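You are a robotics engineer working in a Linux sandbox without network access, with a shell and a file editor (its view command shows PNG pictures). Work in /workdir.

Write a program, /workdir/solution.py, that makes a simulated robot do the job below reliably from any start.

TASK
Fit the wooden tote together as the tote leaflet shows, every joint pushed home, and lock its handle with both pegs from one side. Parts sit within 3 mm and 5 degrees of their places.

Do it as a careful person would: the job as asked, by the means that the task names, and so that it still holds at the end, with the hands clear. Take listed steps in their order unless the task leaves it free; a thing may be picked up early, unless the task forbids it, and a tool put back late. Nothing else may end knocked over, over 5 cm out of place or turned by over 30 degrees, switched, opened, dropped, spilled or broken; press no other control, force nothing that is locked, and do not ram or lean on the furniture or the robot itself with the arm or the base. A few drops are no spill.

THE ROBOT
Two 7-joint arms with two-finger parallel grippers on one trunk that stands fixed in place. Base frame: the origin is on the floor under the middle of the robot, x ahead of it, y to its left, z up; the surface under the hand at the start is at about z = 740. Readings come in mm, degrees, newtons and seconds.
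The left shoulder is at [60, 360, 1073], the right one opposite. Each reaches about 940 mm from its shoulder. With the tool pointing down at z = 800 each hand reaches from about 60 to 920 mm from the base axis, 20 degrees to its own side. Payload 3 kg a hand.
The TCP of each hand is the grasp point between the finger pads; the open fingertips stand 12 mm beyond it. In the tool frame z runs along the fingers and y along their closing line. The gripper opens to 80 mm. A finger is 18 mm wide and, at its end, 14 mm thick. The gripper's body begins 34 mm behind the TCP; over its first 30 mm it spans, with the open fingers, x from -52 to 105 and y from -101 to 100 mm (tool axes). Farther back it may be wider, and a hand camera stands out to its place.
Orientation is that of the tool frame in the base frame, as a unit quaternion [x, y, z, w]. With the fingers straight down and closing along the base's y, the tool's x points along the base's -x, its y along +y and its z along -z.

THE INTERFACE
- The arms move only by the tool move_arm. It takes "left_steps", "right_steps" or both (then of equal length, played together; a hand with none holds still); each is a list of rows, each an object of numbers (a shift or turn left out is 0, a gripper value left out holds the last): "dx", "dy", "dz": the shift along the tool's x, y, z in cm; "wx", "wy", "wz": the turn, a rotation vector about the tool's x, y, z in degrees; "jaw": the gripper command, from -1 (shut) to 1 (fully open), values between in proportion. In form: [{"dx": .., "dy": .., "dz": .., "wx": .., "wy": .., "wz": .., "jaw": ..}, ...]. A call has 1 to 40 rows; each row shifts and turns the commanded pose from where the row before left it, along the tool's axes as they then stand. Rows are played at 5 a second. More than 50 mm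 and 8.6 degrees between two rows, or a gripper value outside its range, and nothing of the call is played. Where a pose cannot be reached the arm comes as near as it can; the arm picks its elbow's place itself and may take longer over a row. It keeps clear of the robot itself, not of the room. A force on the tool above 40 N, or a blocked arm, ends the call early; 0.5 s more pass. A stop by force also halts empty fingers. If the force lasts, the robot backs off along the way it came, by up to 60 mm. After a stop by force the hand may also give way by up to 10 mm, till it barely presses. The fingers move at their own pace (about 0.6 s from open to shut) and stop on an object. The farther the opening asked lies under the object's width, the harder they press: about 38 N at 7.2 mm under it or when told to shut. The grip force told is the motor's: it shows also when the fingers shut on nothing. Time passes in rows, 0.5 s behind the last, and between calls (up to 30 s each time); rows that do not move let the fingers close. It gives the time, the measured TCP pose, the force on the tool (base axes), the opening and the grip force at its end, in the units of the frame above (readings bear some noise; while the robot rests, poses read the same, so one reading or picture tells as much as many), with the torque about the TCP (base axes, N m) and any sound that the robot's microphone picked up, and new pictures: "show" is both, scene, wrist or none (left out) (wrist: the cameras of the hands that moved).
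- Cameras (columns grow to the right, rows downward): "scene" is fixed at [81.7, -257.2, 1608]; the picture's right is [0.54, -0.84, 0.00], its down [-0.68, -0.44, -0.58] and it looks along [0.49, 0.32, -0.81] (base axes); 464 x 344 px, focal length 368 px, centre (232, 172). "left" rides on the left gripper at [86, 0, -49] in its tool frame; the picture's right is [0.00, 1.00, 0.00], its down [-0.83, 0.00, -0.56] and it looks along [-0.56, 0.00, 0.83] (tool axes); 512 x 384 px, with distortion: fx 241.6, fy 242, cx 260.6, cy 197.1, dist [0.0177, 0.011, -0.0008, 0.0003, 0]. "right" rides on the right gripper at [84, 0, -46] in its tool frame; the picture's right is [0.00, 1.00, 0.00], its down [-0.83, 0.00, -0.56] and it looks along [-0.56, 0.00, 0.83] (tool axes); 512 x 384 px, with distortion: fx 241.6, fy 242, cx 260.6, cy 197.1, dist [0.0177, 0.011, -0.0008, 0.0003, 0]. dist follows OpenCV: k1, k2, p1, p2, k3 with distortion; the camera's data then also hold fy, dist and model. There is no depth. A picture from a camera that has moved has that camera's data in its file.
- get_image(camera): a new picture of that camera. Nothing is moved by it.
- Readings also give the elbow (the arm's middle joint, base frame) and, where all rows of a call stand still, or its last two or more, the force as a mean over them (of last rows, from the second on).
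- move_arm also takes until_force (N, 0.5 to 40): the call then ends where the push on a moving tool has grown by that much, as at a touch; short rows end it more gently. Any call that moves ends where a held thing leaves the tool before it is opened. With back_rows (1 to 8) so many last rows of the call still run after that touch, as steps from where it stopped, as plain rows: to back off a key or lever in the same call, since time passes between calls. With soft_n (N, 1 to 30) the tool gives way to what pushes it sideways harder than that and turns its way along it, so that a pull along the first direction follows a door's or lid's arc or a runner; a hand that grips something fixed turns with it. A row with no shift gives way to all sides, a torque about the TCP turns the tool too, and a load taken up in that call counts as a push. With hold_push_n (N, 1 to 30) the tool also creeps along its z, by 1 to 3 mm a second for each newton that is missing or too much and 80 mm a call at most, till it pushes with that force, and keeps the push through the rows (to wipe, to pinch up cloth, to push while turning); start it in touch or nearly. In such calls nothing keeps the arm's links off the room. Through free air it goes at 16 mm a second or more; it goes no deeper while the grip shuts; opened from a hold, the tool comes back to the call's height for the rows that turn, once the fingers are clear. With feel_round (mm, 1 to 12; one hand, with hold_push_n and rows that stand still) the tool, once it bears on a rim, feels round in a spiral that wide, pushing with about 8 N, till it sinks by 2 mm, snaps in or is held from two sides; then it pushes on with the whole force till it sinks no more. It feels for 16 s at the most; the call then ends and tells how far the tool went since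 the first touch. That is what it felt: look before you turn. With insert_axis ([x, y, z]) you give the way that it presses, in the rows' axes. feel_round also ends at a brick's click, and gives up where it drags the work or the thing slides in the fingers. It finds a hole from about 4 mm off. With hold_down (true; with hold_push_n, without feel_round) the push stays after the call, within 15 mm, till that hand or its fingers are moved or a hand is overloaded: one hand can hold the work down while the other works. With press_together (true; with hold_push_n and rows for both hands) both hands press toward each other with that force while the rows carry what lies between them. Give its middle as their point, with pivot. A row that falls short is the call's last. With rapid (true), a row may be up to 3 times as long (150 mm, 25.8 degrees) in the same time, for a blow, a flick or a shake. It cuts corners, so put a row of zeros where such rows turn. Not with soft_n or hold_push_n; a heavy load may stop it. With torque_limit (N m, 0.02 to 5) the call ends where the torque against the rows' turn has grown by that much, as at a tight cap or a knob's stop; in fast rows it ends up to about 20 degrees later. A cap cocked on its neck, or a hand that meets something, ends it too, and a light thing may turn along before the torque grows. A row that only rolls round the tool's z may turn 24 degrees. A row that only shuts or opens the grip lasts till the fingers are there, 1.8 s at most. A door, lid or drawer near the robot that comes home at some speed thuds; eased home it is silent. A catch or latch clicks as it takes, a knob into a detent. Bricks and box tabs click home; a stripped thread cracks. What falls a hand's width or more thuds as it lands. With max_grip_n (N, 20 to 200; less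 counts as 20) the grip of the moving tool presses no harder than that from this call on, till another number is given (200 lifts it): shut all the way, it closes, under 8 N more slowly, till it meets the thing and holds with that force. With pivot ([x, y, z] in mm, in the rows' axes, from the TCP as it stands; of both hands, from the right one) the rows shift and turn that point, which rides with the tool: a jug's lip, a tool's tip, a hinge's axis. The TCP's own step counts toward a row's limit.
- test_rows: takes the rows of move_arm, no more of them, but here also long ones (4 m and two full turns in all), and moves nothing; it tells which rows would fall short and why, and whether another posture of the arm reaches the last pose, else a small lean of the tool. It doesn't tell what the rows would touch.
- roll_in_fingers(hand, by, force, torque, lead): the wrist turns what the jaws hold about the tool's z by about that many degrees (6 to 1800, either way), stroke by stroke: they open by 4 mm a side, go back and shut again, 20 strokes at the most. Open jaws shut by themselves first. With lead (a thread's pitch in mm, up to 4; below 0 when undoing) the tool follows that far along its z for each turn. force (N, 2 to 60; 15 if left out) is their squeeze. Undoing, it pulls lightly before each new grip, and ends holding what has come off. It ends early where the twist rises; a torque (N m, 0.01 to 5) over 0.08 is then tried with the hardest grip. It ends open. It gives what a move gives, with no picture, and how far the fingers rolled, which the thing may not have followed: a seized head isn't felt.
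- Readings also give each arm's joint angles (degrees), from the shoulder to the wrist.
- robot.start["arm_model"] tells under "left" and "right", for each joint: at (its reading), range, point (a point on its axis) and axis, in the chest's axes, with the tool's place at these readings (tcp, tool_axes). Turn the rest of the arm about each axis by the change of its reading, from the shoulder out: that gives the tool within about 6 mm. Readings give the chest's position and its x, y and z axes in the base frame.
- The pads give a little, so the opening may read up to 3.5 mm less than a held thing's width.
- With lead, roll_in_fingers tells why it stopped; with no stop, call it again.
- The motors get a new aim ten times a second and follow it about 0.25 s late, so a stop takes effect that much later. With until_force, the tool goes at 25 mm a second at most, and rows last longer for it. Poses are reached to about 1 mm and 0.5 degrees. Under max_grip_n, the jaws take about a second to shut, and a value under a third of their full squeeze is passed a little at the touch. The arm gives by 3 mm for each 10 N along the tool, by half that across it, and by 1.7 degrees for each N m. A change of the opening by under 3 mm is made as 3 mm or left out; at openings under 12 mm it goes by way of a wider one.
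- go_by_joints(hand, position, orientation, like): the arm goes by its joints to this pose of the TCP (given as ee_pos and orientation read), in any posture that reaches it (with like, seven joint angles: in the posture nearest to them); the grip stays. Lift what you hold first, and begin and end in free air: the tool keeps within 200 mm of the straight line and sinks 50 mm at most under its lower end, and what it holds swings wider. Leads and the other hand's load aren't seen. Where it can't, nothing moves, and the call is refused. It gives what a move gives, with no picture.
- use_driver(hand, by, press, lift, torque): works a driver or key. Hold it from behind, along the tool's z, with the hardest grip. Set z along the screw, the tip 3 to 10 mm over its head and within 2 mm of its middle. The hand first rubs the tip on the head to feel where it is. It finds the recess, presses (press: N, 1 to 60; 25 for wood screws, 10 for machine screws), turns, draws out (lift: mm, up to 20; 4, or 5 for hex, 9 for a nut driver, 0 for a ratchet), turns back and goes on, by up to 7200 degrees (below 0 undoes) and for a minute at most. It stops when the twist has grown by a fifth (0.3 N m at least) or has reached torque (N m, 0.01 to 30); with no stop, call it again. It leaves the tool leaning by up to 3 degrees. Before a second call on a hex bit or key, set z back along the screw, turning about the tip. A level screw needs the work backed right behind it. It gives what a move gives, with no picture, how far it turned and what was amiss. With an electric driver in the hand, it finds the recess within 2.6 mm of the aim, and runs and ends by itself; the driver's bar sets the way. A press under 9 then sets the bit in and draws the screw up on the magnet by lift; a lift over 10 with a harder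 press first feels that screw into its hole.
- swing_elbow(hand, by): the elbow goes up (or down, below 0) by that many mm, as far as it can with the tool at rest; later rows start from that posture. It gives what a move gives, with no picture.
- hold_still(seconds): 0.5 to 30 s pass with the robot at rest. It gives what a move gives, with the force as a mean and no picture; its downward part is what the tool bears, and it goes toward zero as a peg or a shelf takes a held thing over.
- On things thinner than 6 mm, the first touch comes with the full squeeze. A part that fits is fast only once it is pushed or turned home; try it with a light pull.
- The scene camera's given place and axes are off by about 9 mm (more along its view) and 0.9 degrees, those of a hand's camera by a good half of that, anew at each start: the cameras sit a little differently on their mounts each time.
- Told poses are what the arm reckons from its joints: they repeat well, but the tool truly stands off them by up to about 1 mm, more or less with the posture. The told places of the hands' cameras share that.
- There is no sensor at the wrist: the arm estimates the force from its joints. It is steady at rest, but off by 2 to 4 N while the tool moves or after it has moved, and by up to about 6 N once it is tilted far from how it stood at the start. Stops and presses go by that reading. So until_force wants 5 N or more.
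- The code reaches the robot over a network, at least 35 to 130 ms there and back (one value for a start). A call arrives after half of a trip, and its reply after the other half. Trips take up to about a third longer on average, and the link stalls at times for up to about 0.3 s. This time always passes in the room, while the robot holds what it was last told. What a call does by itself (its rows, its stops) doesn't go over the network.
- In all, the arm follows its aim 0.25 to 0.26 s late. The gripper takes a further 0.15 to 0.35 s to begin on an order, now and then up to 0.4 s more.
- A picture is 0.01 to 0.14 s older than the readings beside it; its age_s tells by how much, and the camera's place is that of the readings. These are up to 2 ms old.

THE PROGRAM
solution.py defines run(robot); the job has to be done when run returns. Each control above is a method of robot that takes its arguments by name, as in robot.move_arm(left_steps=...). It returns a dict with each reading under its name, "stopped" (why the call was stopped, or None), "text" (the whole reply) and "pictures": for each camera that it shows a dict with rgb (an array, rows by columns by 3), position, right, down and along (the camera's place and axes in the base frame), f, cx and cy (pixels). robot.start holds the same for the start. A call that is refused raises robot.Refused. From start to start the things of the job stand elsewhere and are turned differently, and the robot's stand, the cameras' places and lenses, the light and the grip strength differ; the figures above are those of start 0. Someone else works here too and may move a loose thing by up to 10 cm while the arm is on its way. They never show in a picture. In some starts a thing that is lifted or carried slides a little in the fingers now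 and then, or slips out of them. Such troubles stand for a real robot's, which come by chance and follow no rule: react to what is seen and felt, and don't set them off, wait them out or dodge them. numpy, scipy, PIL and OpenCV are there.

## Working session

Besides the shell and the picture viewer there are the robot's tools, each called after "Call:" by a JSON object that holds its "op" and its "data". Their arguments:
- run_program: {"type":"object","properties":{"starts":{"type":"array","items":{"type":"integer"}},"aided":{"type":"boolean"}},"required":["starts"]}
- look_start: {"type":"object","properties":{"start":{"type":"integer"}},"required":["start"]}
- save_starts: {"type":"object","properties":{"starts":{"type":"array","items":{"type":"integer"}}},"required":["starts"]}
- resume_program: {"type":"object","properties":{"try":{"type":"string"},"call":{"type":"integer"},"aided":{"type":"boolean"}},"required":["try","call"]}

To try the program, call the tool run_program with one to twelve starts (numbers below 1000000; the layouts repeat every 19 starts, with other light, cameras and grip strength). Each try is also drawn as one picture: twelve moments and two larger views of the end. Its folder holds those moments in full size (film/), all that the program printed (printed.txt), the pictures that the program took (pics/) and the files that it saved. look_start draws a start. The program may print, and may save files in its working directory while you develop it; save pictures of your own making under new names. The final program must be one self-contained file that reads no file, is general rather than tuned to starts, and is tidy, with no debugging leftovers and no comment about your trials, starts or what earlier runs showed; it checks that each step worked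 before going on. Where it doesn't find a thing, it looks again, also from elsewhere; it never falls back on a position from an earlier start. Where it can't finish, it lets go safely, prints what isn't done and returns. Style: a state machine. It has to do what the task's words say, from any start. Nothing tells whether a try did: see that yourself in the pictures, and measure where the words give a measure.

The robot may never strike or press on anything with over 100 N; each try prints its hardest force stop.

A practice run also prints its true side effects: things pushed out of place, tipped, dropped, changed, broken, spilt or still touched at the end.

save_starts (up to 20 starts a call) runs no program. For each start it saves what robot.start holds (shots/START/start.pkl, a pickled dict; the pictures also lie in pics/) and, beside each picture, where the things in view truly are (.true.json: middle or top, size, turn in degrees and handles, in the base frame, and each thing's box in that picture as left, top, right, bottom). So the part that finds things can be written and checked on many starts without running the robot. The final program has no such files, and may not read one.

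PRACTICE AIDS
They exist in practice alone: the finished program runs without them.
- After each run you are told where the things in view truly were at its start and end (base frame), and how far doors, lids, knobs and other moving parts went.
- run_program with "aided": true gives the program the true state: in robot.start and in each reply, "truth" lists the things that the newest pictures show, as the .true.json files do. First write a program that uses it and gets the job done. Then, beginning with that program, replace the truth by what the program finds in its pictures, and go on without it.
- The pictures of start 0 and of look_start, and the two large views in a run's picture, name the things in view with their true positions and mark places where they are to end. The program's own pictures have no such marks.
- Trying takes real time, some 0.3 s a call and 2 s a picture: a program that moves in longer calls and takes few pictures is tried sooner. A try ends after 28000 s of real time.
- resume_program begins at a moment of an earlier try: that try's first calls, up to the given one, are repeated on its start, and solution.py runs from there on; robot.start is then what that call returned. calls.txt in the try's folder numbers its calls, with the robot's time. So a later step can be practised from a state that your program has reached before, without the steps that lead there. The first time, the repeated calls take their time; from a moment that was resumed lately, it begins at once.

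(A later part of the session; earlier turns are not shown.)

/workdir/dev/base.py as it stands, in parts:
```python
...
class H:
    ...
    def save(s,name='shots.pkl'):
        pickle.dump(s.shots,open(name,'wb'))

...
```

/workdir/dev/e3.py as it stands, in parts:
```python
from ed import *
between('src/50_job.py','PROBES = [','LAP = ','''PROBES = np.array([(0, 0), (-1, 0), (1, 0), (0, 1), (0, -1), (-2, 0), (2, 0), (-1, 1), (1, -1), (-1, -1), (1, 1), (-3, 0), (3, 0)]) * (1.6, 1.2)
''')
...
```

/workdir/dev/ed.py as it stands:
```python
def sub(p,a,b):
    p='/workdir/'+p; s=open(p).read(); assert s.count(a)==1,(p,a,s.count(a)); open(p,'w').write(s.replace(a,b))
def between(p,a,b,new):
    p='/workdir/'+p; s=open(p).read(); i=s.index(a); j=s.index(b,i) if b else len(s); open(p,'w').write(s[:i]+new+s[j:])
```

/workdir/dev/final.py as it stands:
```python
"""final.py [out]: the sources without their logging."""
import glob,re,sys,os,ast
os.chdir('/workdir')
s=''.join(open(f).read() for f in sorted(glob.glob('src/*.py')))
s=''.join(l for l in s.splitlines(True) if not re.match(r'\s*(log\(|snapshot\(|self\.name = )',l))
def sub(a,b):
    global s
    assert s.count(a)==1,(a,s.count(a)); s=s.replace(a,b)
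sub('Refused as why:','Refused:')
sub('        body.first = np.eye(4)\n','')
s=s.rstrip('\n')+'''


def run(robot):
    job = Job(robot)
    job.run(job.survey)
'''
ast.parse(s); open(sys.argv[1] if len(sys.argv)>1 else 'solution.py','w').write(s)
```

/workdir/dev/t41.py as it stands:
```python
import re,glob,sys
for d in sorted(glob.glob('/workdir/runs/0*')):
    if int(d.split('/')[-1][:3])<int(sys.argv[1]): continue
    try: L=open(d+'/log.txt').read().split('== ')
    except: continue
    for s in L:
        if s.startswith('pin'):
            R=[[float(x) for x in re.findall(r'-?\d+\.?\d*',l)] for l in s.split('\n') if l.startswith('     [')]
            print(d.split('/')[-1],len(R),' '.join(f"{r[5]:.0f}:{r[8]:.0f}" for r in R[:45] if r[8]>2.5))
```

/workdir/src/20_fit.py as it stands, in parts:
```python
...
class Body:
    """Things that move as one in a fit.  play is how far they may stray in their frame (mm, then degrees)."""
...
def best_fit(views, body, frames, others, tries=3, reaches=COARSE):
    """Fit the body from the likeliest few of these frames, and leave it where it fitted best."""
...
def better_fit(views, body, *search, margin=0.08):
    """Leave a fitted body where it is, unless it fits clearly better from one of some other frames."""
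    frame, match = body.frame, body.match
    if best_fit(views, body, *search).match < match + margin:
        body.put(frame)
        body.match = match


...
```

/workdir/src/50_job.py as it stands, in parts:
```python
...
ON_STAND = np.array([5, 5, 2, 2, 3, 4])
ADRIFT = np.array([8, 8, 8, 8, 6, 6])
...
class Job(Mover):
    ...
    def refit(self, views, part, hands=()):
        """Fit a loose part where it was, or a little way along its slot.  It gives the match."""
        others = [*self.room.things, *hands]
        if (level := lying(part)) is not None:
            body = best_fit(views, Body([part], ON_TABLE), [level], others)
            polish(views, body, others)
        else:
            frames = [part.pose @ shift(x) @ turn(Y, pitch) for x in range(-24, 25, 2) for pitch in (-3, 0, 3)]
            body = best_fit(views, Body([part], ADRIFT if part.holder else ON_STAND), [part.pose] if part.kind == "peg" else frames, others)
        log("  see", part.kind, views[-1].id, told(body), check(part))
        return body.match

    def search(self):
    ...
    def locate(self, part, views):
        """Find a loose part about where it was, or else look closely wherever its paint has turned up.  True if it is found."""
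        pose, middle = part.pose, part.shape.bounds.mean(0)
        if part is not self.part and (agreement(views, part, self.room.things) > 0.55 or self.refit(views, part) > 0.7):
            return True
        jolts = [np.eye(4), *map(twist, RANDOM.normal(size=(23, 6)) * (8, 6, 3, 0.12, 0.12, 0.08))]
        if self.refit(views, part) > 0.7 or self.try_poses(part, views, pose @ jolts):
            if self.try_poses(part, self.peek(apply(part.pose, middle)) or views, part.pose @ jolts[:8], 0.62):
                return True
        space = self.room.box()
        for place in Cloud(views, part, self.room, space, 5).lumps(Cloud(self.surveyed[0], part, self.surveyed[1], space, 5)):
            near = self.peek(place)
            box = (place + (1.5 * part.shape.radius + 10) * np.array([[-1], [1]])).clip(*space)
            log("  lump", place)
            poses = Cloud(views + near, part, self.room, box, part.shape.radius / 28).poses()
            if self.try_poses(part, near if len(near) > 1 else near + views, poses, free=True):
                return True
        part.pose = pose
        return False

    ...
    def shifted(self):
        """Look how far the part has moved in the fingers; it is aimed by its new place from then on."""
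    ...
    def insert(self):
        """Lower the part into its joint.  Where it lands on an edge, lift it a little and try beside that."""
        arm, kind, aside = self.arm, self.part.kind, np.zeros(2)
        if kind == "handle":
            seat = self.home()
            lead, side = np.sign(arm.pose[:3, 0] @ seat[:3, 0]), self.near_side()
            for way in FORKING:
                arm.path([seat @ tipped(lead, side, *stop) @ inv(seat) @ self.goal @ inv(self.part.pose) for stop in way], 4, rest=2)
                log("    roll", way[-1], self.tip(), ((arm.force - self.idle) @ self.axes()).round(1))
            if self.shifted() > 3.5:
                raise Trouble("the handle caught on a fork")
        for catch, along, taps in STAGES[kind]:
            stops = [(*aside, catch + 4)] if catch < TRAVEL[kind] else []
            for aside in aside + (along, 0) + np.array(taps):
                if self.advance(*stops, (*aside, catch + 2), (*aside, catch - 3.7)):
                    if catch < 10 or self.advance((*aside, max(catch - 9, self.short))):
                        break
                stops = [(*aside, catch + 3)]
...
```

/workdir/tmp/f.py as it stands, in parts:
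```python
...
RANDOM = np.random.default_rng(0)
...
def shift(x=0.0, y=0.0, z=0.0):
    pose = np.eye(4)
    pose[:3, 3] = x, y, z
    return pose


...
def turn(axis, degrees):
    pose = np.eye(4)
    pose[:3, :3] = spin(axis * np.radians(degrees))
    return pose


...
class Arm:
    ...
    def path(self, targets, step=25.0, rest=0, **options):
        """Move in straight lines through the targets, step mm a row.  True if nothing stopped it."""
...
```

```bash
cd /workdir && python - <<'E'
import sys; sys.path.insert(0,'dev')
from ed import *
J='src/50_job.py'
sub(J,'if self.shifted() > 3.5:','if self.shifted() > 6.5:')
sub(J,'''            frames = [part.pose @ shift(x) @ turn(Y, pitch) for x in range(-24, 25, 2) for pitch in (-3, 0, 3)]
            body = best_fit(views, Body([part], ADRIFT if part.holder else ON_STAND), [part.pose] if part.kind == "peg" else frames, others)
''','''            frames = [part.pose @ shift(x) @ turn(Y, pitch) for x in range(-24, 25, 2) for pitch in (-3, 0, 3)]
            body = best_fit(views, Body([part], ADRIFT if part.holder else ON_STAND), [part.pose], others)
            if part.kind != "peg":
                better_fit(views, body, frames, others, margin=0)
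''')
sub(J,'''        jolts = [np.eye(4), *map(twist, RANDOM.normal(size=(23, 6)) * (8, 6, 3, 0.12, 0.12, 0.08))]
''','''        jolts = [turn(X, roll) for roll in (0, 90, -90)] + [*map(twist, RANDOM.normal(size=(21, 6)) * (8, 6, 3, 0.12, 0.12, 0.08))]
''')
E
sed -n '/== pin t=636/,/Trouble/p' runs/063_start137/log.txt | grep -B1 "in hand" | grep -v "^--" | cut -c1-100 | paste - - | cut -c1-170 | head -14; sed -n '/Trouble: the peg/,/== pin/p' runs/063_start137/log.txt | grep "^==" | tr '\n' ' '; cd dev; python t41.py 063 | tail -30 | cut -c1-200
```

```text
     [ 0.  0. 69.] [ 0.38 -0.51 68.4 ] [ 0.4  0.2 -2.1] -1.6	  in hand 89 m 0.84/99 [ 0.5  0.1 -1.   0.  -4.  -0.1] 16.6
     [-1.6  0.  69. ] [-1.42 -1.02 68.59] [ 0.9  0.  -3.5] -2.1	  in hand 90 m 0.86/99 [ 0.4 -0.  -1.2  0.  -4.9 -0.5] 16.6
     [ 1.6  0.  69. ] [ 1.94 -0.77 68.06] [ 0.2 -0.2 -3.5] -2.6	  in hand 91 m 0.84/99 [ 0.4  0.  -1.2  0.  -4.5 -0.3] 16.6
     [ 0.   1.2 69. ] [-0.16 -0.16 68.58] [ 1.1  0.5 -2.5] -1.6	  in hand 92 m 0.85/99 [ 0.3  0.1 -1.1  0.  -4.  -0.1] 16.6
     [ 0.  -1.2 69. ] [ 0.05 -2.02 68.88] [ 1.6  1.2 -2.5] -1.3	  in hand 93 m 0.82/99 [ 0.3  0.1 -1.   0.  -3.7 -0.1] 16.6
     [-3.2  0.  69. ] [-2.85 -0.65 68.43] [-0.1  0.8 -2.9] -2.0	  in hand 94 m 0.79/100 [ 0.1 -0.  -1.2  0.  -3.6 -0.5] 16.6
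     [ 3.2  0.  69. ] [ 3.37 -0.66 68.5 ] [-0.5  1.  -3.9] -2.4	  in hand 95 m 0.82/100 [ 0.2  0.  -1.3  0.  -3.5 -0.3] 16.6
     [-1.6  1.2 69. ] [-0.4   0.88 68.55] [-0.2 -0.  -3.9] -2.3	  in hand 96 m 0.82/99 [ 0.4  0.  -1.4  0.  -2.8 -0.2] 16.6
     [ 1.6 -1.2 69. ] [ 3.2  -2.48 68.8 ] [ 0.8  0.1 -3. ] -1.6	  in hand 97 m 0.79/100 [-0.1  0.1 -0.6  0.  -1.1 -0.1] 16.6
     [-1.6 -1.2 69. ] [-0.44 -2.23 68.85] [-0.2  1.2 -3.1] -1.6	  in hand 98 m 0.78/100 [-0.   0.1  0.   0.  -0.2 -0.1] 16.6
     [ 1.6  1.2 69. ] [ 3.16  0.02 69.09] [-0.1  0.3 -2.5] -1.1	  in hand 99 m 0.78/100 [-0.1  0.1 -0.1  0.  -0.4 -0. ] 16.6
     [-4.8  0.  69. ] [-3.04 -1.09 68.76] [-1.3 -0.1 -2. ] -1.2	  in hand 100 m 0.78/100 [-0.1  0.1 -0.7 -0.  -0.7  0. ] 16.6
     [ 4.8  0.  69. ] [ 6.56 -1.17 68.97] [ 0.4  1.7 -2.8] -1.3	  in hand 101 m 0.80/100 [-0.1  0.1 -0.4 -0.  -0.3  0. ] 16.6
== recover t=801.6 real=1567 == search t=819.7 real=1603 == choose t=850.8 real=1663 == bring t=850.8 real=1663 == align t=874.7 real=1695 == pin t=904.7 real=1768 063_start136 26 -1:6 -2:8 -2:6
063_start136 26 -2:4 -2:8 -2:4
063_start137 29 7:3 -3:4 -3:9 -3:7
063_start137 116 63:5 41:5 41:6 41:6 41:3 40:7 39:6 60:4 59:7 60:4 59:7 59:7
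063_start137 22 42:6 42:5 41:8 40:8 28:3 26:5 24:5 22:5 22:4
063_start138 30 60:4 -2:5 -3:6 -5:7 -7:6 -8:8 -8:4
063_start138 26 -0:7 -0:10 -0:5
063_start139 20 42:3 20:7 19:5
063_start139 17 33:3 28:3 26:5 26:4
063_start140 18 24:3 22:6
063_start140 21 20:5 17:4 16:4 13:5 13:3
063_start141 30 -3:3 -3:5 -5:7 -6:7
063_start141 35 63:5 63:7 -1:3 -1:8 -2:7
063_start142 35 64:4 64:8 64:3 63:7 -0:5 -1:9 -1:8
063_start142 60 63:4 63:7 63:5 62:5 63:5 63:5 63:4 62:7
063_start143 29 16:4 13:4 12:5 9:4 8:4 5:3 4:4 1:3 -0:3 -3:3 -3:8 -3:6
063_start143 26 -1:6 -2:9 -2:4
063_start144 25 -1:7
063_start144 27 -4:5 -5:8 -5:6
063_start145 26 -2:3 -2:8 -2:5
063_start145 27 -1:4 -3:6 -4:8 -4:4
063_start146 22 34:3 32:4 30:3 28:4 25:3 24:4 22:4 21:5 20:5
063_start146 26 2:3 -1:4 -2:10 -1:3
063_start147 28 62:4 22:3 20:3 -1:4 -2:9 -2:6
063_start147 79 61:4 59:5 59:3 58:5 57:8 56:5 57:6
```

```bash
cd /workdir && python dev/final.py && python dev/lint.py solution.py 140 && wc -l solution.py && grep -n "truth\|open(\|pickle\|log(" solution.py | head -20
```

```text
2177 solution.py
280:        red, green, blue = cv2.split(np.log(cv2.blur(self.rgb, (2, 2)).astype(np.float32) + 4))
```

Call:
{"op": "run_program", "data": {"starts": [148,149,150,151,152,153,154,155,156,157,158,159]}}

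```text
start 148: the program ran to its end; ended at 833 s after 534 calls; force stops 0; side effects: none; picture: runs/064_start148/film.png
truly, at the start (base frame, mm): tote floor middle [700.0, 171.0, 749.0], turned -90.0 degrees; tote end middle [648.0, 501.0, 819.0], turned -33.0 degrees; tote side middle [705.0, -154.0, 788.0], turned -93.0 degrees; tote divider middle [592.0, 413.0, 788.0], turned -33.0 degrees; locking peg middle [597.0, -109.0, 760.0], turned 79.0 degrees; tote end middle [620.0, 457.0, 819.0], turned -33.0 degrees; tote side middle [757.0, -156.0, 788.0], turned -93.0 degrees; tote divider middle [565.0, 371.0, 788.0], turned -33.0 degrees; locking peg middle [587.0, -157.0, 760.0], turned 79.0 degrees; tote lid middle [832.0, 240.0, 756.0], turned 0.0 degrees; tote handle middle [503.0, 61.0, 755.0], turned -88.0 degrees; peg rest middle [595.0, -133.0, 750.0], turned -101.0 degrees; long board stand middle [607.0, 436.0, 758.0], turned -123.0 degrees; wing nut middle [609.0, -380.0, 752.0], turned 110.0 degrees; wing nut middle [609.0, -455.0, 752.0], turned 110.0 degrees; round spacer middle [682.0, -385.0, 750.0], turned 90.0 degrees
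truly, at the end (base frame, mm): tote floor middle [630.0, 142.0, 749.0], turned -84.0 degrees; tote end middle [620.0, 242.0, 817.0], turned 6.0 degrees; tote side middle [580.0, 137.0, 786.0], turned -84.0 degrees; tote divider middle [626.0, 180.0, 786.0], turned 6.0 degrees; locking peg middle [635.0, 42.0, 878.0], turned 96.0 degrees; tote end middle [641.0, 42.0, 817.0], turned 6.0 degrees; tote side middle [680.0, 147.0, 786.0], turned -84.0 degrees; tote divider middle [634.0, 104.0, 786.0], turned -174.0 degrees; locking peg middle [614.0, 242.0, 877.0], turned 96.0 degrees; tote lid middle [630.0, 142.0, 824.0], turned -84.0 degrees; tote handle middle [630.0, 143.0, 878.0], turned -84.0 degrees

start 149: the program ran to its end; ended at 865 s after 574 calls; force stops 0; side effects: none; picture: runs/064_start149/film.png
truly, at the start (base frame, mm): tote floor middle [530.0, 275.0, 749.0], turned 6.0 degrees; tote end middle [597.0, 576.0, 819.0], turned 31.0 degrees; tote side middle [695.0, -117.0, 788.0], turned -92.0 degrees; tote divider middle [650.0, 487.0, 788.0], turned 31.0 degrees; locking peg middle [580.0, -87.0, 760.0], turned 52.0 degrees; tote end middle [624.0, 532.0, 819.0], turned 31.0 degrees; tote side middle [747.0, -118.0, 788.0], turned -92.0 degrees; tote divider middle [676.0, 444.0, 788.0], turned 31.0 degrees; locking peg middle [550.0, -126.0, 760.0], turned 52.0 degrees; tote lid middle [768.0, 333.0, 756.0], turned -98.0 degrees; tote handle middle [826.0, 92.0, 755.0], turned -86.0 degrees; peg rest middle [568.0, -109.0, 750.0], turned -128.0 degrees; wing nut middle [609.0, -330.0, 752.0], turned 110.0 degrees; wing nut middle [609.0, -405.0, 752.0], turned 110.0 degrees; round spacer middle [682.0, -335.0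, 750.0], turned 90.0 degrees; short board stand middle [721.0, -117.0, 758.0], turned -2.0 degrees
truly, at the end (base frame, mm): tote floor middle [532.0, 275.0, 749.0], turned 5.0 degrees; tote end middle [632.0, 285.0, 817.0], turned 95.0 degrees; tote side middle [528.0, 325.0, 786.0], turned -175.0 degrees; tote divider middle [570.0, 279.0, 786.0], turned -85.0 degrees; tote end middle [432.0, 267.0, 817.0], turned 95.0 degrees; tote side middle [537.0, 226.0, 786.0], turned 5.0 degrees; tote divider middle [494.0, 272.0, 786.0], turned -85.0 degrees; tote lid middle [531.0, 276.0, 824.0], turned 6.0 degrees; tote handle middle [533.0, 276.0, 878.0], turned 5.0 degrees
Trouble: the divider slipped out of the fingers.

start 150: the program ran to its end; ended at 796 s after 523 calls; force stops 0; side effects: none; picture: runs/064_start150/film.png
truly, at the start (base frame, mm): tote floor middle [527.0, 167.0, 749.0], turned 97.0 degrees; tote end middle [610.0, 503.0, 819.0], turned -23.0 degrees; tote side middle [658.0, -145.0, 788.0], turned -87.0 degrees; tote divider middle [570.0, 408.0, 788.0], turned -23.0 degrees; locking peg middle [464.0, -51.0, 760.0], turned 59.0 degrees; tote end middle [590.0, 456.0, 819.0], turned -23.0 degrees; tote side middle [710.0, -142.0, 788.0], turned -87.0 degrees; tote divider middle [551.0, 361.0, 788.0], turned -23.0 degrees; locking peg middle [439.0, -93.0, 760.0], turned 59.0 degrees; tote lid middle [754.0, 235.0, 756.0], turned -6.0 degrees; tote handle middle [781.0, -116.0, 755.0], turned -83.0 degrees; wing nut middle [559.0, -380.0, 752.0], turned 110.0 degrees; round spacer middle [632.0, -385.0, 750.0], turned 90.0 degrees; short board stand middle [684.0, -143.0, 758.0], turned 3.0 degrees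; wing nut middle [559.0, -455.0, 752.0], turned 110.0 degrees; peg rest middle [454.0, -73.0, 750.0], turned -121.0 degrees
truly, at the end (base frame, mm): tote floor middle [556.0, 170.0, 749.0], turned 97.0 degrees; tote end middle [568.0, 70.0, 817.0], turned 6.0 degrees; tote side middle [506.0, 164.0, 786.0], turned -83.0 degrees; tote divider middle [552.0, 208.0, 786.0], turned 7.0 degrees; locking peg middle [562.0, 70.0, 877.0], turned 97.0 degrees; tote end middle [545.0, 270.0, 817.0], turned 7.0 degrees; tote side middle [606.0, 176.0, 786.0], turned -83.0 degrees; tote divider middle [560.0, 132.0, 786.0], turned -173.0 degrees; locking peg middle [539.0, 269.0, 877.0], turned 97.0 degrees; tote lid middle [556.0, 170.0, 824.0], turned -84.0 degrees; tote handle middle [557.0, 171.0, 878.0], turned -83.0 degrees; wing nut middle [559.0, -455.0, 752.0], turned 110.0 degrees; wing nut middle [559.0, -380.0, 752.0], turned 110.0 degrees

start 151: the program ran to its end; ended at 871 s after 567 calls; force stops 0; side effects: none; picture: runs/064_start151/film.png
truly, at the start (base frame, mm): tote floor middle [546.0, 217.0, 749.0], turned -164.0 degrees; tote end middle [604.0, 528.0, 819.0], turned 2.0 degrees; tote side middle [654.0, -130.0, 788.0], turned -88.0 degrees; tote divider middle [608.0, 424.0, 788.0], turned 2.0 degrees; locking peg middle [543.0, -85.0, 760.0], turned 86.0 degrees; tote end middle [606.0, 476.0, 819.0], turned 2.0 degrees; tote side middle [706.0, -129.0, 788.0], turned -88.0 degrees; tote divider middle [610.0, 374.0, 788.0], turned 2.0 degrees; locking peg middle [540.0, -134.0, 760.0], turned 86.0 degrees; tote lid middle [779.0, 329.0, 756.0], turned 1.0 degrees; tote handle middle [790.0, -4.0, 755.0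], turned -96.0 degrees; peg rest middle [544.0, -110.0, 750.0], turned -94.0 degrees; long board stand middle [607.0, 451.0, 758.0], turned -88.0 degrees; wing nut middle [559.0, -380.0, 752.0], turned 110.0 degrees; short board stand middle [680.0, -129.0, 758.0], turned 2.0 degrees; round spacer middle [632.0, -385.0, 750.0], turned 90.0 degrees
truly, at the end (base frame, mm): tote floor middle [548.0, 217.0, 749.0], turned -164.0 degrees; tote end middle [644.0, 246.0, 817.0], turned -74.0 degrees; tote side middle [534.0, 265.0, 786.0], turned -164.0 degrees; tote divider middle [584.0, 228.0, 786.0], turned -74.0 degrees; locking peg middle [454.0, 184.0, 877.0], turned -163.0 degrees; tote end middle [452.0, 190.0, 817.0], turned 106.0 degrees; tote side middle [562.0, 169.0, 786.0], turned 16.0 degrees; tote divider middle [511.0, 207.0, 786.0], turned -74.0 degrees; locking peg middle [646.0, 239.0, 877.0], turned -164.0 degrees; tote lid middle [549.0, 218.0, 824.0], turned 16.0 degrees; tote handle middle [548.0, 218.0, 878.0], turned -164.0 degrees; wing nut middle [559.0, -455.0, 752.0], turned 110.0 degrees
Trouble: the handle slipped out of the fingers.

start 152: the program ran to its end; ended at 826 s after 547 calls; force stops 0; side effects: none; picture: runs/064_start152/film.png
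truly, at the start (base frame, mm): tote floor middle [545.0, 139.0, 749.0], turned -162.0 degrees; tote end middle [640.0, 558.0, 819.0], turned -26.0 degrees; tote side middle [651.0, -138.0, 788.0], turned -87.0 degrees; tote divider middle [594.0, 465.0, 788.0], turned -26.0 degrees; locking peg middle [466.0, -100.0, 760.0], turned 88.0 degrees; tote end middle [617.0, 511.0, 819.0], turned -26.0 degrees; tote side middle [703.0, -136.0, 788.0], turned -87.0 degrees; tote divider middle [572.0, 420.0, 788.0], turned -26.0 degrees; locking peg middle [465.0, -149.0, 760.0], turned 88.0 degrees; tote lid middle [759.0, 242.0, 756.0], turned 6.0 degrees; tote handle middle [776.0, -18.0, 755.0], turned 90.0 degrees; short board stand middle [677.0, -137.0, 758.0], turned 3.0 degrees; round spacer middle [632.0, -385.0, 750.0], turned 90.0 degrees; wing nut middle [559.0, -380.0, 752.0], turned 110.0 degrees; round spacer middle [702.0, -385.0, 750.0], turned 90.0 degrees; round spacer middle [772.0, -385.0, 750.0], turned 90.0 degrees
truly, at the end (base frame, mm): tote floor middle [546.0, 138.0, 749.0], turned -162.0 degrees; tote end middle [642.0, 169.0, 817.0], turned 108.0 degrees; tote side middle [531.0, 186.0, 786.0], turned 18.0 degrees; tote divider middle [583.0, 150.0, 786.0], turned -72.0 degrees; locking peg middle [450.0, 113.0, 877.0], turned 19.0 degrees; tote end middle [452.0, 107.0, 817.0], turned -72.0 degrees; tote side middle [562.0, 91.0, 786.0], turned -162.0 degrees; tote divider middle [510.0, 126.0, 786.0], turned -72.0 degrees; locking peg middle [640.0, 175.0, 878.0], turned 19.0 degrees; tote lid middle [547.0, 139.0, 824.0], turned 18.0 degrees; tote handle middle [547.0, 138.0, 878.0], turned 18.0 degrees; wing nut middle [559.0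, -455.0, 752.0], turned 110.0 degrees; wing nut middle [559.0, -380.0, 752.0], turned 110.0 degrees
Trouble: the hand was stopped as it rose.

start 153: the program ran to its end; ended at 696 s after 485 calls; force stops 0; side effects: none; picture: runs/064_start153/film.png
truly, at the start (base frame, mm): tote floor middle [518.0, 208.0, 749.0], turned 64.0 degrees; tote end middle [528.0, 658.0, 819.0], turned 6.0 degrees; tote side middle [645.0, -42.0, 788.0], turned -88.0 degrees; tote divider middle [538.0, 554.0, 788.0], turned 6.0 degrees; locking peg middle [478.0, 4.0, 760.0], turned 88.0 degrees; tote end middle [533.0, 606.0, 819.0], turned 6.0 degrees; tote side middle [697.0, -40.0, 788.0], turned -88.0 degrees; tote divider middle [543.0, 504.0, 788.0], turned 6.0 degrees; locking peg middle [476.0, -45.0, 760.0], turned 88.0 degrees; tote lid middle [749.0, 299.0, 756.0], turned -45.0 degrees; tote handle middle [800.0, -78.0, 755.0], turned 84.0 degrees; round spacer middle [632.0, -285.0, 750.0], turned 90.0 degrees; round spacer middle [702.0, -285.0, 750.0], turned 90.0 degrees; wing nut middle [559.0, -280.0, 752.0], turned 110.0 degrees; round spacer middle [772.0, -285.0, 750.0], turned 90.0 degrees; round spacer middle [632.0, -355.0, 750.0], turned 90.0 degrees
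truly, at the end (base frame, mm): tote floor middle [518.0, 209.0, 749.0], turned 64.0 degrees; tote end middle [562.0, 299.0, 817.0], turned 154.0 degrees; tote side middle [474.0, 230.0, 786.0], turned 64.0 degrees; tote divider middle [502.0, 175.0, 786.0], turned -26.0 degrees; locking peg middle [557.0, 302.0, 877.0], turned 65.0 degrees; tote end middle [476.0, 118.0, 817.0], turned 154.0 degrees; tote side middle [564.0, 187.0, 786.0], turned -116.0 degrees; tote divider middle [535.0, 243.0, 786.0], turned -26.0 degrees; locking peg middle [470.0, 121.0, 877.0], turned 64.0 degrees; tote lid middle [519.0, 209.0, 824.0], turned -116.0 degrees; tote handle middle [519.0, 209.0, 878.0], turned 64.0 degrees

start 154: the program ran to its end; ended at 790 s after 521 calls; force stops 0; side effects: none; picture: runs/064_start154/film.png
truly, at the start (base frame, mm): tote floor middle [440.0, 216.0, 749.0], turned 27.0 degrees; tote end middle [607.0, 651.0, 819.0], turned -21.0 degrees; tote side middle [644.0, -5.0, 788.0], turned -88.0 degrees; tote divider middle [570.0, 554.0, 788.0], turned -21.0 degrees; locking peg middle [496.0, 10.0, 760.0], turned 74.0 degrees; tote end middle [589.0, 603.0, 819.0], turned -21.0 degrees; tote side middle [696.0, -4.0, 788.0], turned -88.0 degrees; tote divider middle [552.0, 508.0, 788.0], turned -21.0 degrees; locking peg middle [482.0, -37.0, 760.0], turned 74.0 degrees; tote lid middle [736.0, 364.0, 756.0], turned -28.0 degrees; tote handle middle [761.0, 24.0, 755.0], turned -93.0 degrees; round spacer middle [632.0, -285.0, 750.0], turned 90.0 degrees; wing nut middle [559.0, -280.0, 752.0], turned 110.0 degrees; round spacer middle [702.0, -285.0, 750.0], turned 90.0 degrees; short board stand middle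 [670.0, -4.0, 758.0], turned 2.0 degrees; peg rest middle [492.0, -15.0, 750.0], turned -106.0 degrees
truly, at the end (base frame, mm): tote floor middle [440.0, 215.0, 749.0], turned 27.0 degrees; tote end middle [352.0, 169.0, 817.0], turned 117.0 degrees; tote side middle [417.0, 260.0, 786.0], turned 27.0 degrees; tote divider middle [474.0, 233.0, 786.0], turned -63.0 degrees; tote end middle [529.0, 261.0, 817.0], turned 117.0 degrees; tote side middle [463.0, 171.0, 786.0], turned -153.0 degrees; tote divider middle [406.0, 198.0, 786.0], turned -62.0 degrees; locking peg middle [526.0, 267.0, 877.0], turned 28.0 degrees; tote lid middle [441.0, 216.0, 824.0], turned 28.0 degrees; tote handle middle [440.0, 215.0, 878.0], turned -153.0 degrees
Trouble: the lid is not where it was.

start 155: the program ran to its end; ended at 849 s after 565 calls; force stops 0; side effects: none; picture: runs/064_start155/film.png
truly, at the start (base frame, mm): tote floor middle [594.0, 193.0, 749.0], turned -85.0 degrees; tote end middle [655.0, 546.0, 819.0], turned 11.0 degrees; tote side middle [658.0, -154.0, 788.0], turned -91.0 degrees; tote divider middle [674.0, 444.0, 788.0], turned 11.0 degrees; locking peg middle [579.0, -81.0, 760.0], turned 53.0 degrees; tote end middle [665.0, 495.0, 819.0], turned 11.0 degrees; tote side middle [710.0, -155.0, 788.0], turned -91.0 degrees; tote divider middle [683.0, 395.0, 788.0], turned 11.0 degrees; locking peg middle [550.0, -120.0, 760.0], turned 53.0 degrees; tote lid middle [743.0, 260.0, 756.0], turned -3.0 degrees; tote handle middle [793.0, -30.0, 755.0], turned -92.0 degrees; peg rest middle [567.0, -102.0, 750.0], turned -127.0 degrees; wing nut middle [559.0, -380.0, 752.0], turned 110.0 degrees; short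 board stand middle [684.0, -154.0, 758.0], turned -1.0 degrees; round spacer middle [632.0, -385.0, 750.0], turned 90.0 degrees; wing nut middle [559.0, -455.0, 752.0], turned 110.0 degrees
truly, at the end (base frame, mm): tote floor middle [596.0, 194.0, 749.0], turned -85.0 degrees; tote end middle [605.0, 94.0, 817.0], turned -175.0 degrees; tote side middle [646.0, 198.0, 786.0], turned -85.0 degrees; tote divider middle [599.0, 156.0, 786.0], turned -175.0 degrees; tote end middle [588.0, 294.0, 817.0], turned 5.0 degrees; tote side middle [546.0, 189.0, 786.0], turned -85.0 degrees; tote divider middle [593.0, 232.0, 786.0], turned 5.0 degrees; locking peg middle [581.0, 293.0, 877.0], turned 95.0 degrees; tote lid middle [596.0, 194.0, 824.0], turned 96.0 degrees; tote handle middle [596.0, 195.0, 878.0], turned -85.0 degrees; wing nut middle [559.0, -455.0, 752.0], turned 110.0 degrees; wing nut middle [559.0, -380.0, 752.0], turned 110.0 degrees
Trouble: the divider slipped out of the fingers.

start 156: the program ran to its end; ended at 686 s after 472 calls; force stops 0; side effects: none; picture: runs/064_start156/film.png
truly, at the start (base frame, mm): tote floor middle [561.0, 33.0, 749.0], turned -47.0 degrees; tote end middle [586.0, 491.0, 819.0], turned 0.0 degrees; tote side middle [650.0, -221.0, 788.0], turned -91.0 degrees; tote divider middle [586.0, 387.0, 788.0], turned 0.0 degrees; locking peg middle [555.0, -185.0, 760.0], turned 79.0 degrees; tote end middle [586.0, 439.0, 819.0], turned 0.0 degrees; tote side middle [702.0, -222.0, 788.0], turned -91.0 degrees; tote divider middle [585.0, 337.0, 788.0], turned 0.0 degrees; locking peg middle [546.0, -233.0, 760.0], turned 79.0 degrees; tote lid middle [742.0, 276.0, 756.0],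 turned -13.0 degrees; tote handle middle [798.0, -22.0, 755.0], turned -88.0 degrees; peg rest middle [554.0, -210.0, 750.0], turned -101.0 degrees; wing nut middle [559.0, -430.0, 752.0], turned 110.0 degrees; round spacer middle [632.0, -435.0, 750.0], turned 90.0 degrees; short board stand middle [676.0, -222.0, 758.0], turned -1.0 degrees; wing nut middle [559.0, -505.0, 752.0], turned 110.0 degrees
truly, at the end (base frame, mm): tote floor middle [563.0, 33.0, 749.0], turned -47.0 degrees; tote end middle [496.0, 107.0, 817.0], turned -137.0 degrees; tote side middle [526.0, 0.0, 786.0], turned -47.0 degrees; tote divider middle [589.0, 5.0, 786.0], turned 42.0 degrees; locking peg middle [627.0, -44.0, 877.0], turned 133.0 degrees; tote end middle [631.0, -40.0, 817.0], turned -137.0 degrees; tote side middle [600.0, 67.0, 786.0], turned 133.0 degrees; tote divider middle [538.0, 61.0, 786.0], turned 43.0 degrees; locking peg middle [492.0, 103.0, 877.0], turned 132.0 degrees; tote lid middle [563.0, 34.0, 824.0], turned -48.0 degrees; tote handle middle [564.0, 33.0, 878.0], turned 132.0 degrees; wing nut middle [559.0, -430.0, 752.0], turned 110.0 degrees

start 157: the program ran to its end; ended at 790 s after 531 calls; force stops 0; side effects: none; picture: runs/064_start157/film.png
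truly, at the start (base frame, mm): tote floor middle [585.0, 162.0, 749.0], turned 29.0 degrees; tote end middle [672.0, 570.0, 819.0], turned -21.0 degrees; tote side middle [708.0, -29.0, 788.0], turned -84.0 degrees; tote divider middle [634.0, 473.0, 788.0], turned -21.0 degrees; locking peg middle [621.0, -109.0, 760.0], turned 65.0 degrees; tote end middle [653.0, 521.0, 819.0], turned -21.0 degrees; tote side middle [760.0, -24.0, 788.0], turned -84.0 degrees; tote divider middle [616.0, 426.0, 788.0], turned -21.0 degrees; locking peg middle [600.0, -153.0, 760.0], turned 65.0 degrees; tote lid middle [810.0, 394.0, 756.0], turned 179.0 degrees; tote handle middle [851.0, -106.0, 755.0], turned 86.0 degrees; peg rest middle [613.0, -133.0, 750.0], turned -115.0 degrees; wing nut middle [609.0, -380.0, 752.0], turned 110.0 degrees; round spacer middle [682.0, -385.0, 750.0], turned 90.0 degrees; short board stand middle [734.0, -26.0, 758.0], turned 6.0 degrees; round spacer middle [752.0, -385.0, 750.0], turned 90.0 degrees
truly, at the end (base frame, mm): tote floor middle [586.0, 160.0, 749.0], turned 30.0 degrees; tote end middle [673.0, 209.0, 817.0], turned 120.0 degrees; tote side middle [611.0, 116.0, 786.0], turned 30.0 degrees; tote divider middle [619.0, 179.0, 786.0], turned -60.0 degrees; locking peg middle [496.0, 115.0, 877.0], turned 30.0 degrees; tote end middle [499.0, 110.0, 817.0], turned 120.0 degrees; tote side middle [561.0, 203.0, 786.0], turned 30.0 degrees; tote divider middle [553.0, 141.0, 786.0], turned -60.0 degrees; locking peg middle [670.0, 214.0, 877.0], turned 30.0 degrees; tote lid middle [586.0, 160.0, 824.0], turned 30.0 degrees; tote handle middle [586.0, 160.0, 878.0], turned 30.0 degrees
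Trouble: the handle is not where it was.

start 158: the program ran to its end; ended at 786 s after 533 calls; force stops 0; side effects: none; picture: runs/064_start158/film.png
truly, at the start (base frame, mm): tote floor middle [584.0, 42.0, 749.0], turned 123.0 degrees; tote end middle [582.0, 455.0, 819.0], turned 0.0 degrees; tote side middle [668.0, -197.0, 788.0], turned -86.0 degrees; tote divider middle [582.0, 351.0, 788.0], turned 0.0 degrees; locking peg middle [498.0, -183.0, 760.0], turned 103.0 degrees; tote end middle [582.0, 403.0, 819.0], turned 0.0 degrees; tote side middle [720.0, -194.0, 788.0], turned -86.0 degrees; tote divider middle [583.0, 301.0, 788.0], turned 0.0 degrees; locking peg middle [510.0, -231.0, 760.0], turned 103.0 degrees; tote lid middle [779.0, 177.0, 756.0], turned 2.0 degrees; tote handle middle [790.0, -91.0, 755.0], turned -91.0 degrees; peg rest middle [507.0, -207.0, 750.0], turned -77.0 degrees; wing nut middle [559.0, -430.0, 752.0], turned 110.0 degrees; round spacer middle [632.0, -435.0, 750.0], turned 90.0 degrees; long board stand middle [582.0, 378.0, 758.0], turned -90.0 degrees; wing nut middle [559.0, -505.0, 752.0], turned 110.0 degrees
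truly, at the end (base frame, mm): tote floor middle [587.0, 43.0, 749.0], turned 124.0 degrees; tote end middle [532.0, 126.0, 817.0], turned -146.0 degrees; tote side middle [629.0, 70.0, 786.0], turned 124.0 degrees; tote divider middle [566.0, 74.0, 786.0], turned 34.0 degrees; locking peg middle [638.0, -43.0, 877.0], turned 124.0 degrees; tote end middle [643.0, -40.0, 817.0], turned -146.0 degrees; tote side middle [546.0, 15.0, 786.0], turned 124.0 degrees; tote divider middle [608.0, 11.0, 786.0], turned 34.0 degrees; locking peg middle [526.0, 123.0, 877.0], turned 124.0 degrees; tote lid middle [587.0, 43.0, 824.0], turned -56.0 degrees; tote handle middle [587.0, 43.0, 878.0], turned 124.0 degrees; wing nut middle [559.0, -430.0, 752.0], turned 110.0 degrees

start 159: the program ran to its end; ended at 648 s after 458 calls; force stops 0; side effects: none; picture: runs/064_start159/film.png
truly, at the start (base frame, mm): tote floor middle [499.0, 98.0, 749.0], turned -66.0 degrees; tote end middle [600.0, 444.0, 819.0], turned -33.0 degrees; tote side middle [655.0, -191.0, 788.0], turned -83.0 degrees; tote divider middle [544.0, 356.0, 788.0], turned -33.0 degrees; locking peg middle [467.0, -143.0, 760.0], turned 81.0 degrees; tote end middle [572.0, 400.0, 819.0], turned -33.0 degrees; tote side middle [707.0, -185.0, 788.0], turned -83.0 degrees; tote divider middle [517.0, 314.0, 788.0], turned -33.0 degrees; locking peg middle [460.0, -191.0, 760.0], turned 81.0 degrees; tote lid middle [745.0, 122.0, 756.0], turned 60.0 degrees; tote handle middle [789.0, -90.0, 755.0], turned -90.0 degrees; wing nut middle [559.0, -480.0, 752.0], turned 110.0 degrees; round spacer middle [632.0, -485.0, 750.0], turned 90.0 degrees; round spacer middle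 [702.0, -485.0, 750.0], turned 90.0 degrees; wing nut middle [559.0, -555.0, 752.0], turned 110.0 degrees; round spacer middle [632.0, -555.0, 750.0], turned 90.0 degrees
truly, at the end (base frame, mm): tote floor middle [501.0, 99.0, 749.0], turned -66.0 degrees; tote end middle [542.0, 8.0, 817.0], turned -156.0 degrees; tote side middle [546.0, 120.0, 786.0], turned -66.0 degrees; tote divider middle [485.0, 135.0, 786.0], turned 24.0 degrees; locking peg middle [537.0, 6.0, 877.0], turned 114.0 degrees; tote end middle [460.0, 191.0, 817.0], turned -156.0 degrees; tote side middle [455.0, 79.0, 786.0], turned 114.0 degrees; tote divider middle [516.0, 65.0, 786.0], turned 24.0 degrees; locking peg middle [454.0, 188.0, 877.0], turned 114.0 degrees; tote lid middle [500.0, 99.0, 824.0], turned -66.0 degrees; tote handle middle [501.0, 100.0, 878.0], turned -66.0 degrees
```

```bash
cd /workdir && for s in $(seq 148 159); do echo "== $s"; cat runs/064_start$s/printed.txt; done; ls runs/064_start149 runs/064_start149/film
```

```text
== 148
== 149
Trouble: the divider slipped out of the fingers.
== 150
== 151
Trouble: the handle slipped out of the fingers.
== 152
Trouble: the hand was stopped as it rose.
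== 153
== 154
Trouble: the lid is not where it was.
== 155
Trouble: the divider slipped out of the fingers.
== 156
== 157
Trouble: the handle is not where it was.
== 158
== 159
runs/064_start149:
calls.txt
film
film.png
pics
printed.txt
solution.py

runs/064_start149/film:
00_0s.png
01_62s.png
02_89s.png
03_127s.png
04_159s.png
05_220s.png
06_277s.png
07_388s.png
08_481s.png
09_660s.png
10_773s.png
11_865s.png
```

View /workdir/runs/064_start149/film.png

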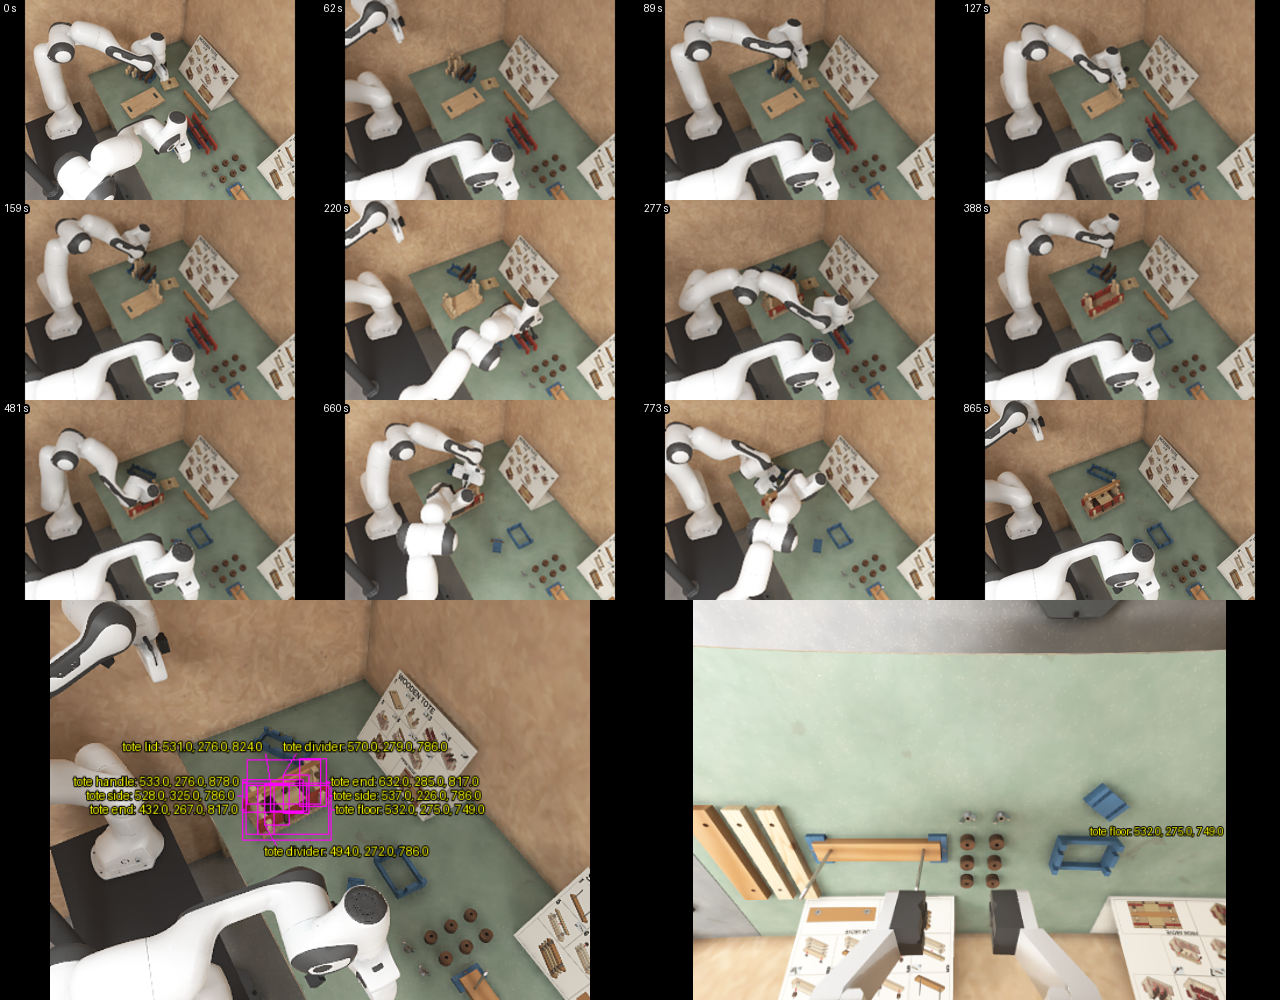

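```bash
cd /workdir && for s in 149 154 155; do ls runs/064_start$s/pics/*.png | tail -8; done; tail -30 runs/064_start149/calls.txt | cut -c1-200
```

```text
runs/064_start149/pics/542_right.png
runs/064_start149/pics/546_right.png
runs/064_start149/pics/560_right.png
runs/064_start149/pics/563_right.png
runs/064_start149/pics/566_right.png
runs/064_start149/pics/578_right.png
runs/064_start149/pics/585_right.png
runs/064_start149/pics/622_right.png
runs/064_start154/pics/495_left.png
runs/064_start154/pics/497_left.png
runs/064_start154/pics/502_left.png
runs/064_start154/pics/506_left.png
runs/064_start154/pics/521_left.png
runs/064_start154/pics/524_left.png
runs/064_start154/pics/527_left.png
runs/064_start154/pics/566_left.png
runs/064_start155/pics/537_left.png
runs/064_start155/pics/539_left.png
runs/064_start155/pics/544_left.png
runs/064_start155/pics/549_left.png
runs/064_start155/pics/565_left.png
runs/064_start155/pics/568_left.png
runs/064_start155/pics/571_left.png
runs/064_start155/pics/613_left.png
545 824.0 s move_arm
546 825.2 s move_arm
547 826.4 s move_arm
548 827.6 s move_arm
549 828.8 s move_arm
550 830.0 s move_arm
551 831.2 s move_arm
552 832.4 s move_arm
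553 833.6 s move_arm
554 834.8 s move_arm
555 836.0 s move_arm
556 837.2 s move_arm
557 838.4 s move_arm
558 839.6 s move_arm
559 840.8 s move_arm
560 842.0 s move_arm
561 843.1 s move_arm
562 844.4 s move_arm
563 845.5 s move_arm
564 848.2 s move_arm
565 849.2 s move_arm
566 850.8 s move_arm
567 851.8 s move_arm
568 855.0 s go_by_joints
569 855.8 s move_arm
570 857.5 s move_arm
571 859.3 s move_arm
572 860.4 s move_arm
573 864.0 s go_by_joints
574 864.8 s move_arm
```

```bash
cd /workdir && python - <<'E'
from PIL import Image
import glob
W=Image.new('RGB',(512*3,384*3))
for r,s in enumerate((149,154,155)):
    fs=sorted(glob.glob(f'runs/064_start{s}/pics/*.png'))
    last=fs[-1]
    W.paste(Image.open(last),(0,384*r))
    W.paste(Image.open(fs[-5]),(512,384*r))
    f=sorted(glob.glob(f'runs/064_start{s}/film/*.png'))[-1]
    im=Image.open(f); print(im.size)
    w,h=im.size
    W.paste(im.crop((int(w*.22),int(h*.3),int(w*.62),int(h*.7))).resize((512,384),Image.LANCZOS),(1024,384*r))
W.save('tmp/chk064.png')
E
```

```text
(640, 400)
(640, 400)
(640, 400)
```

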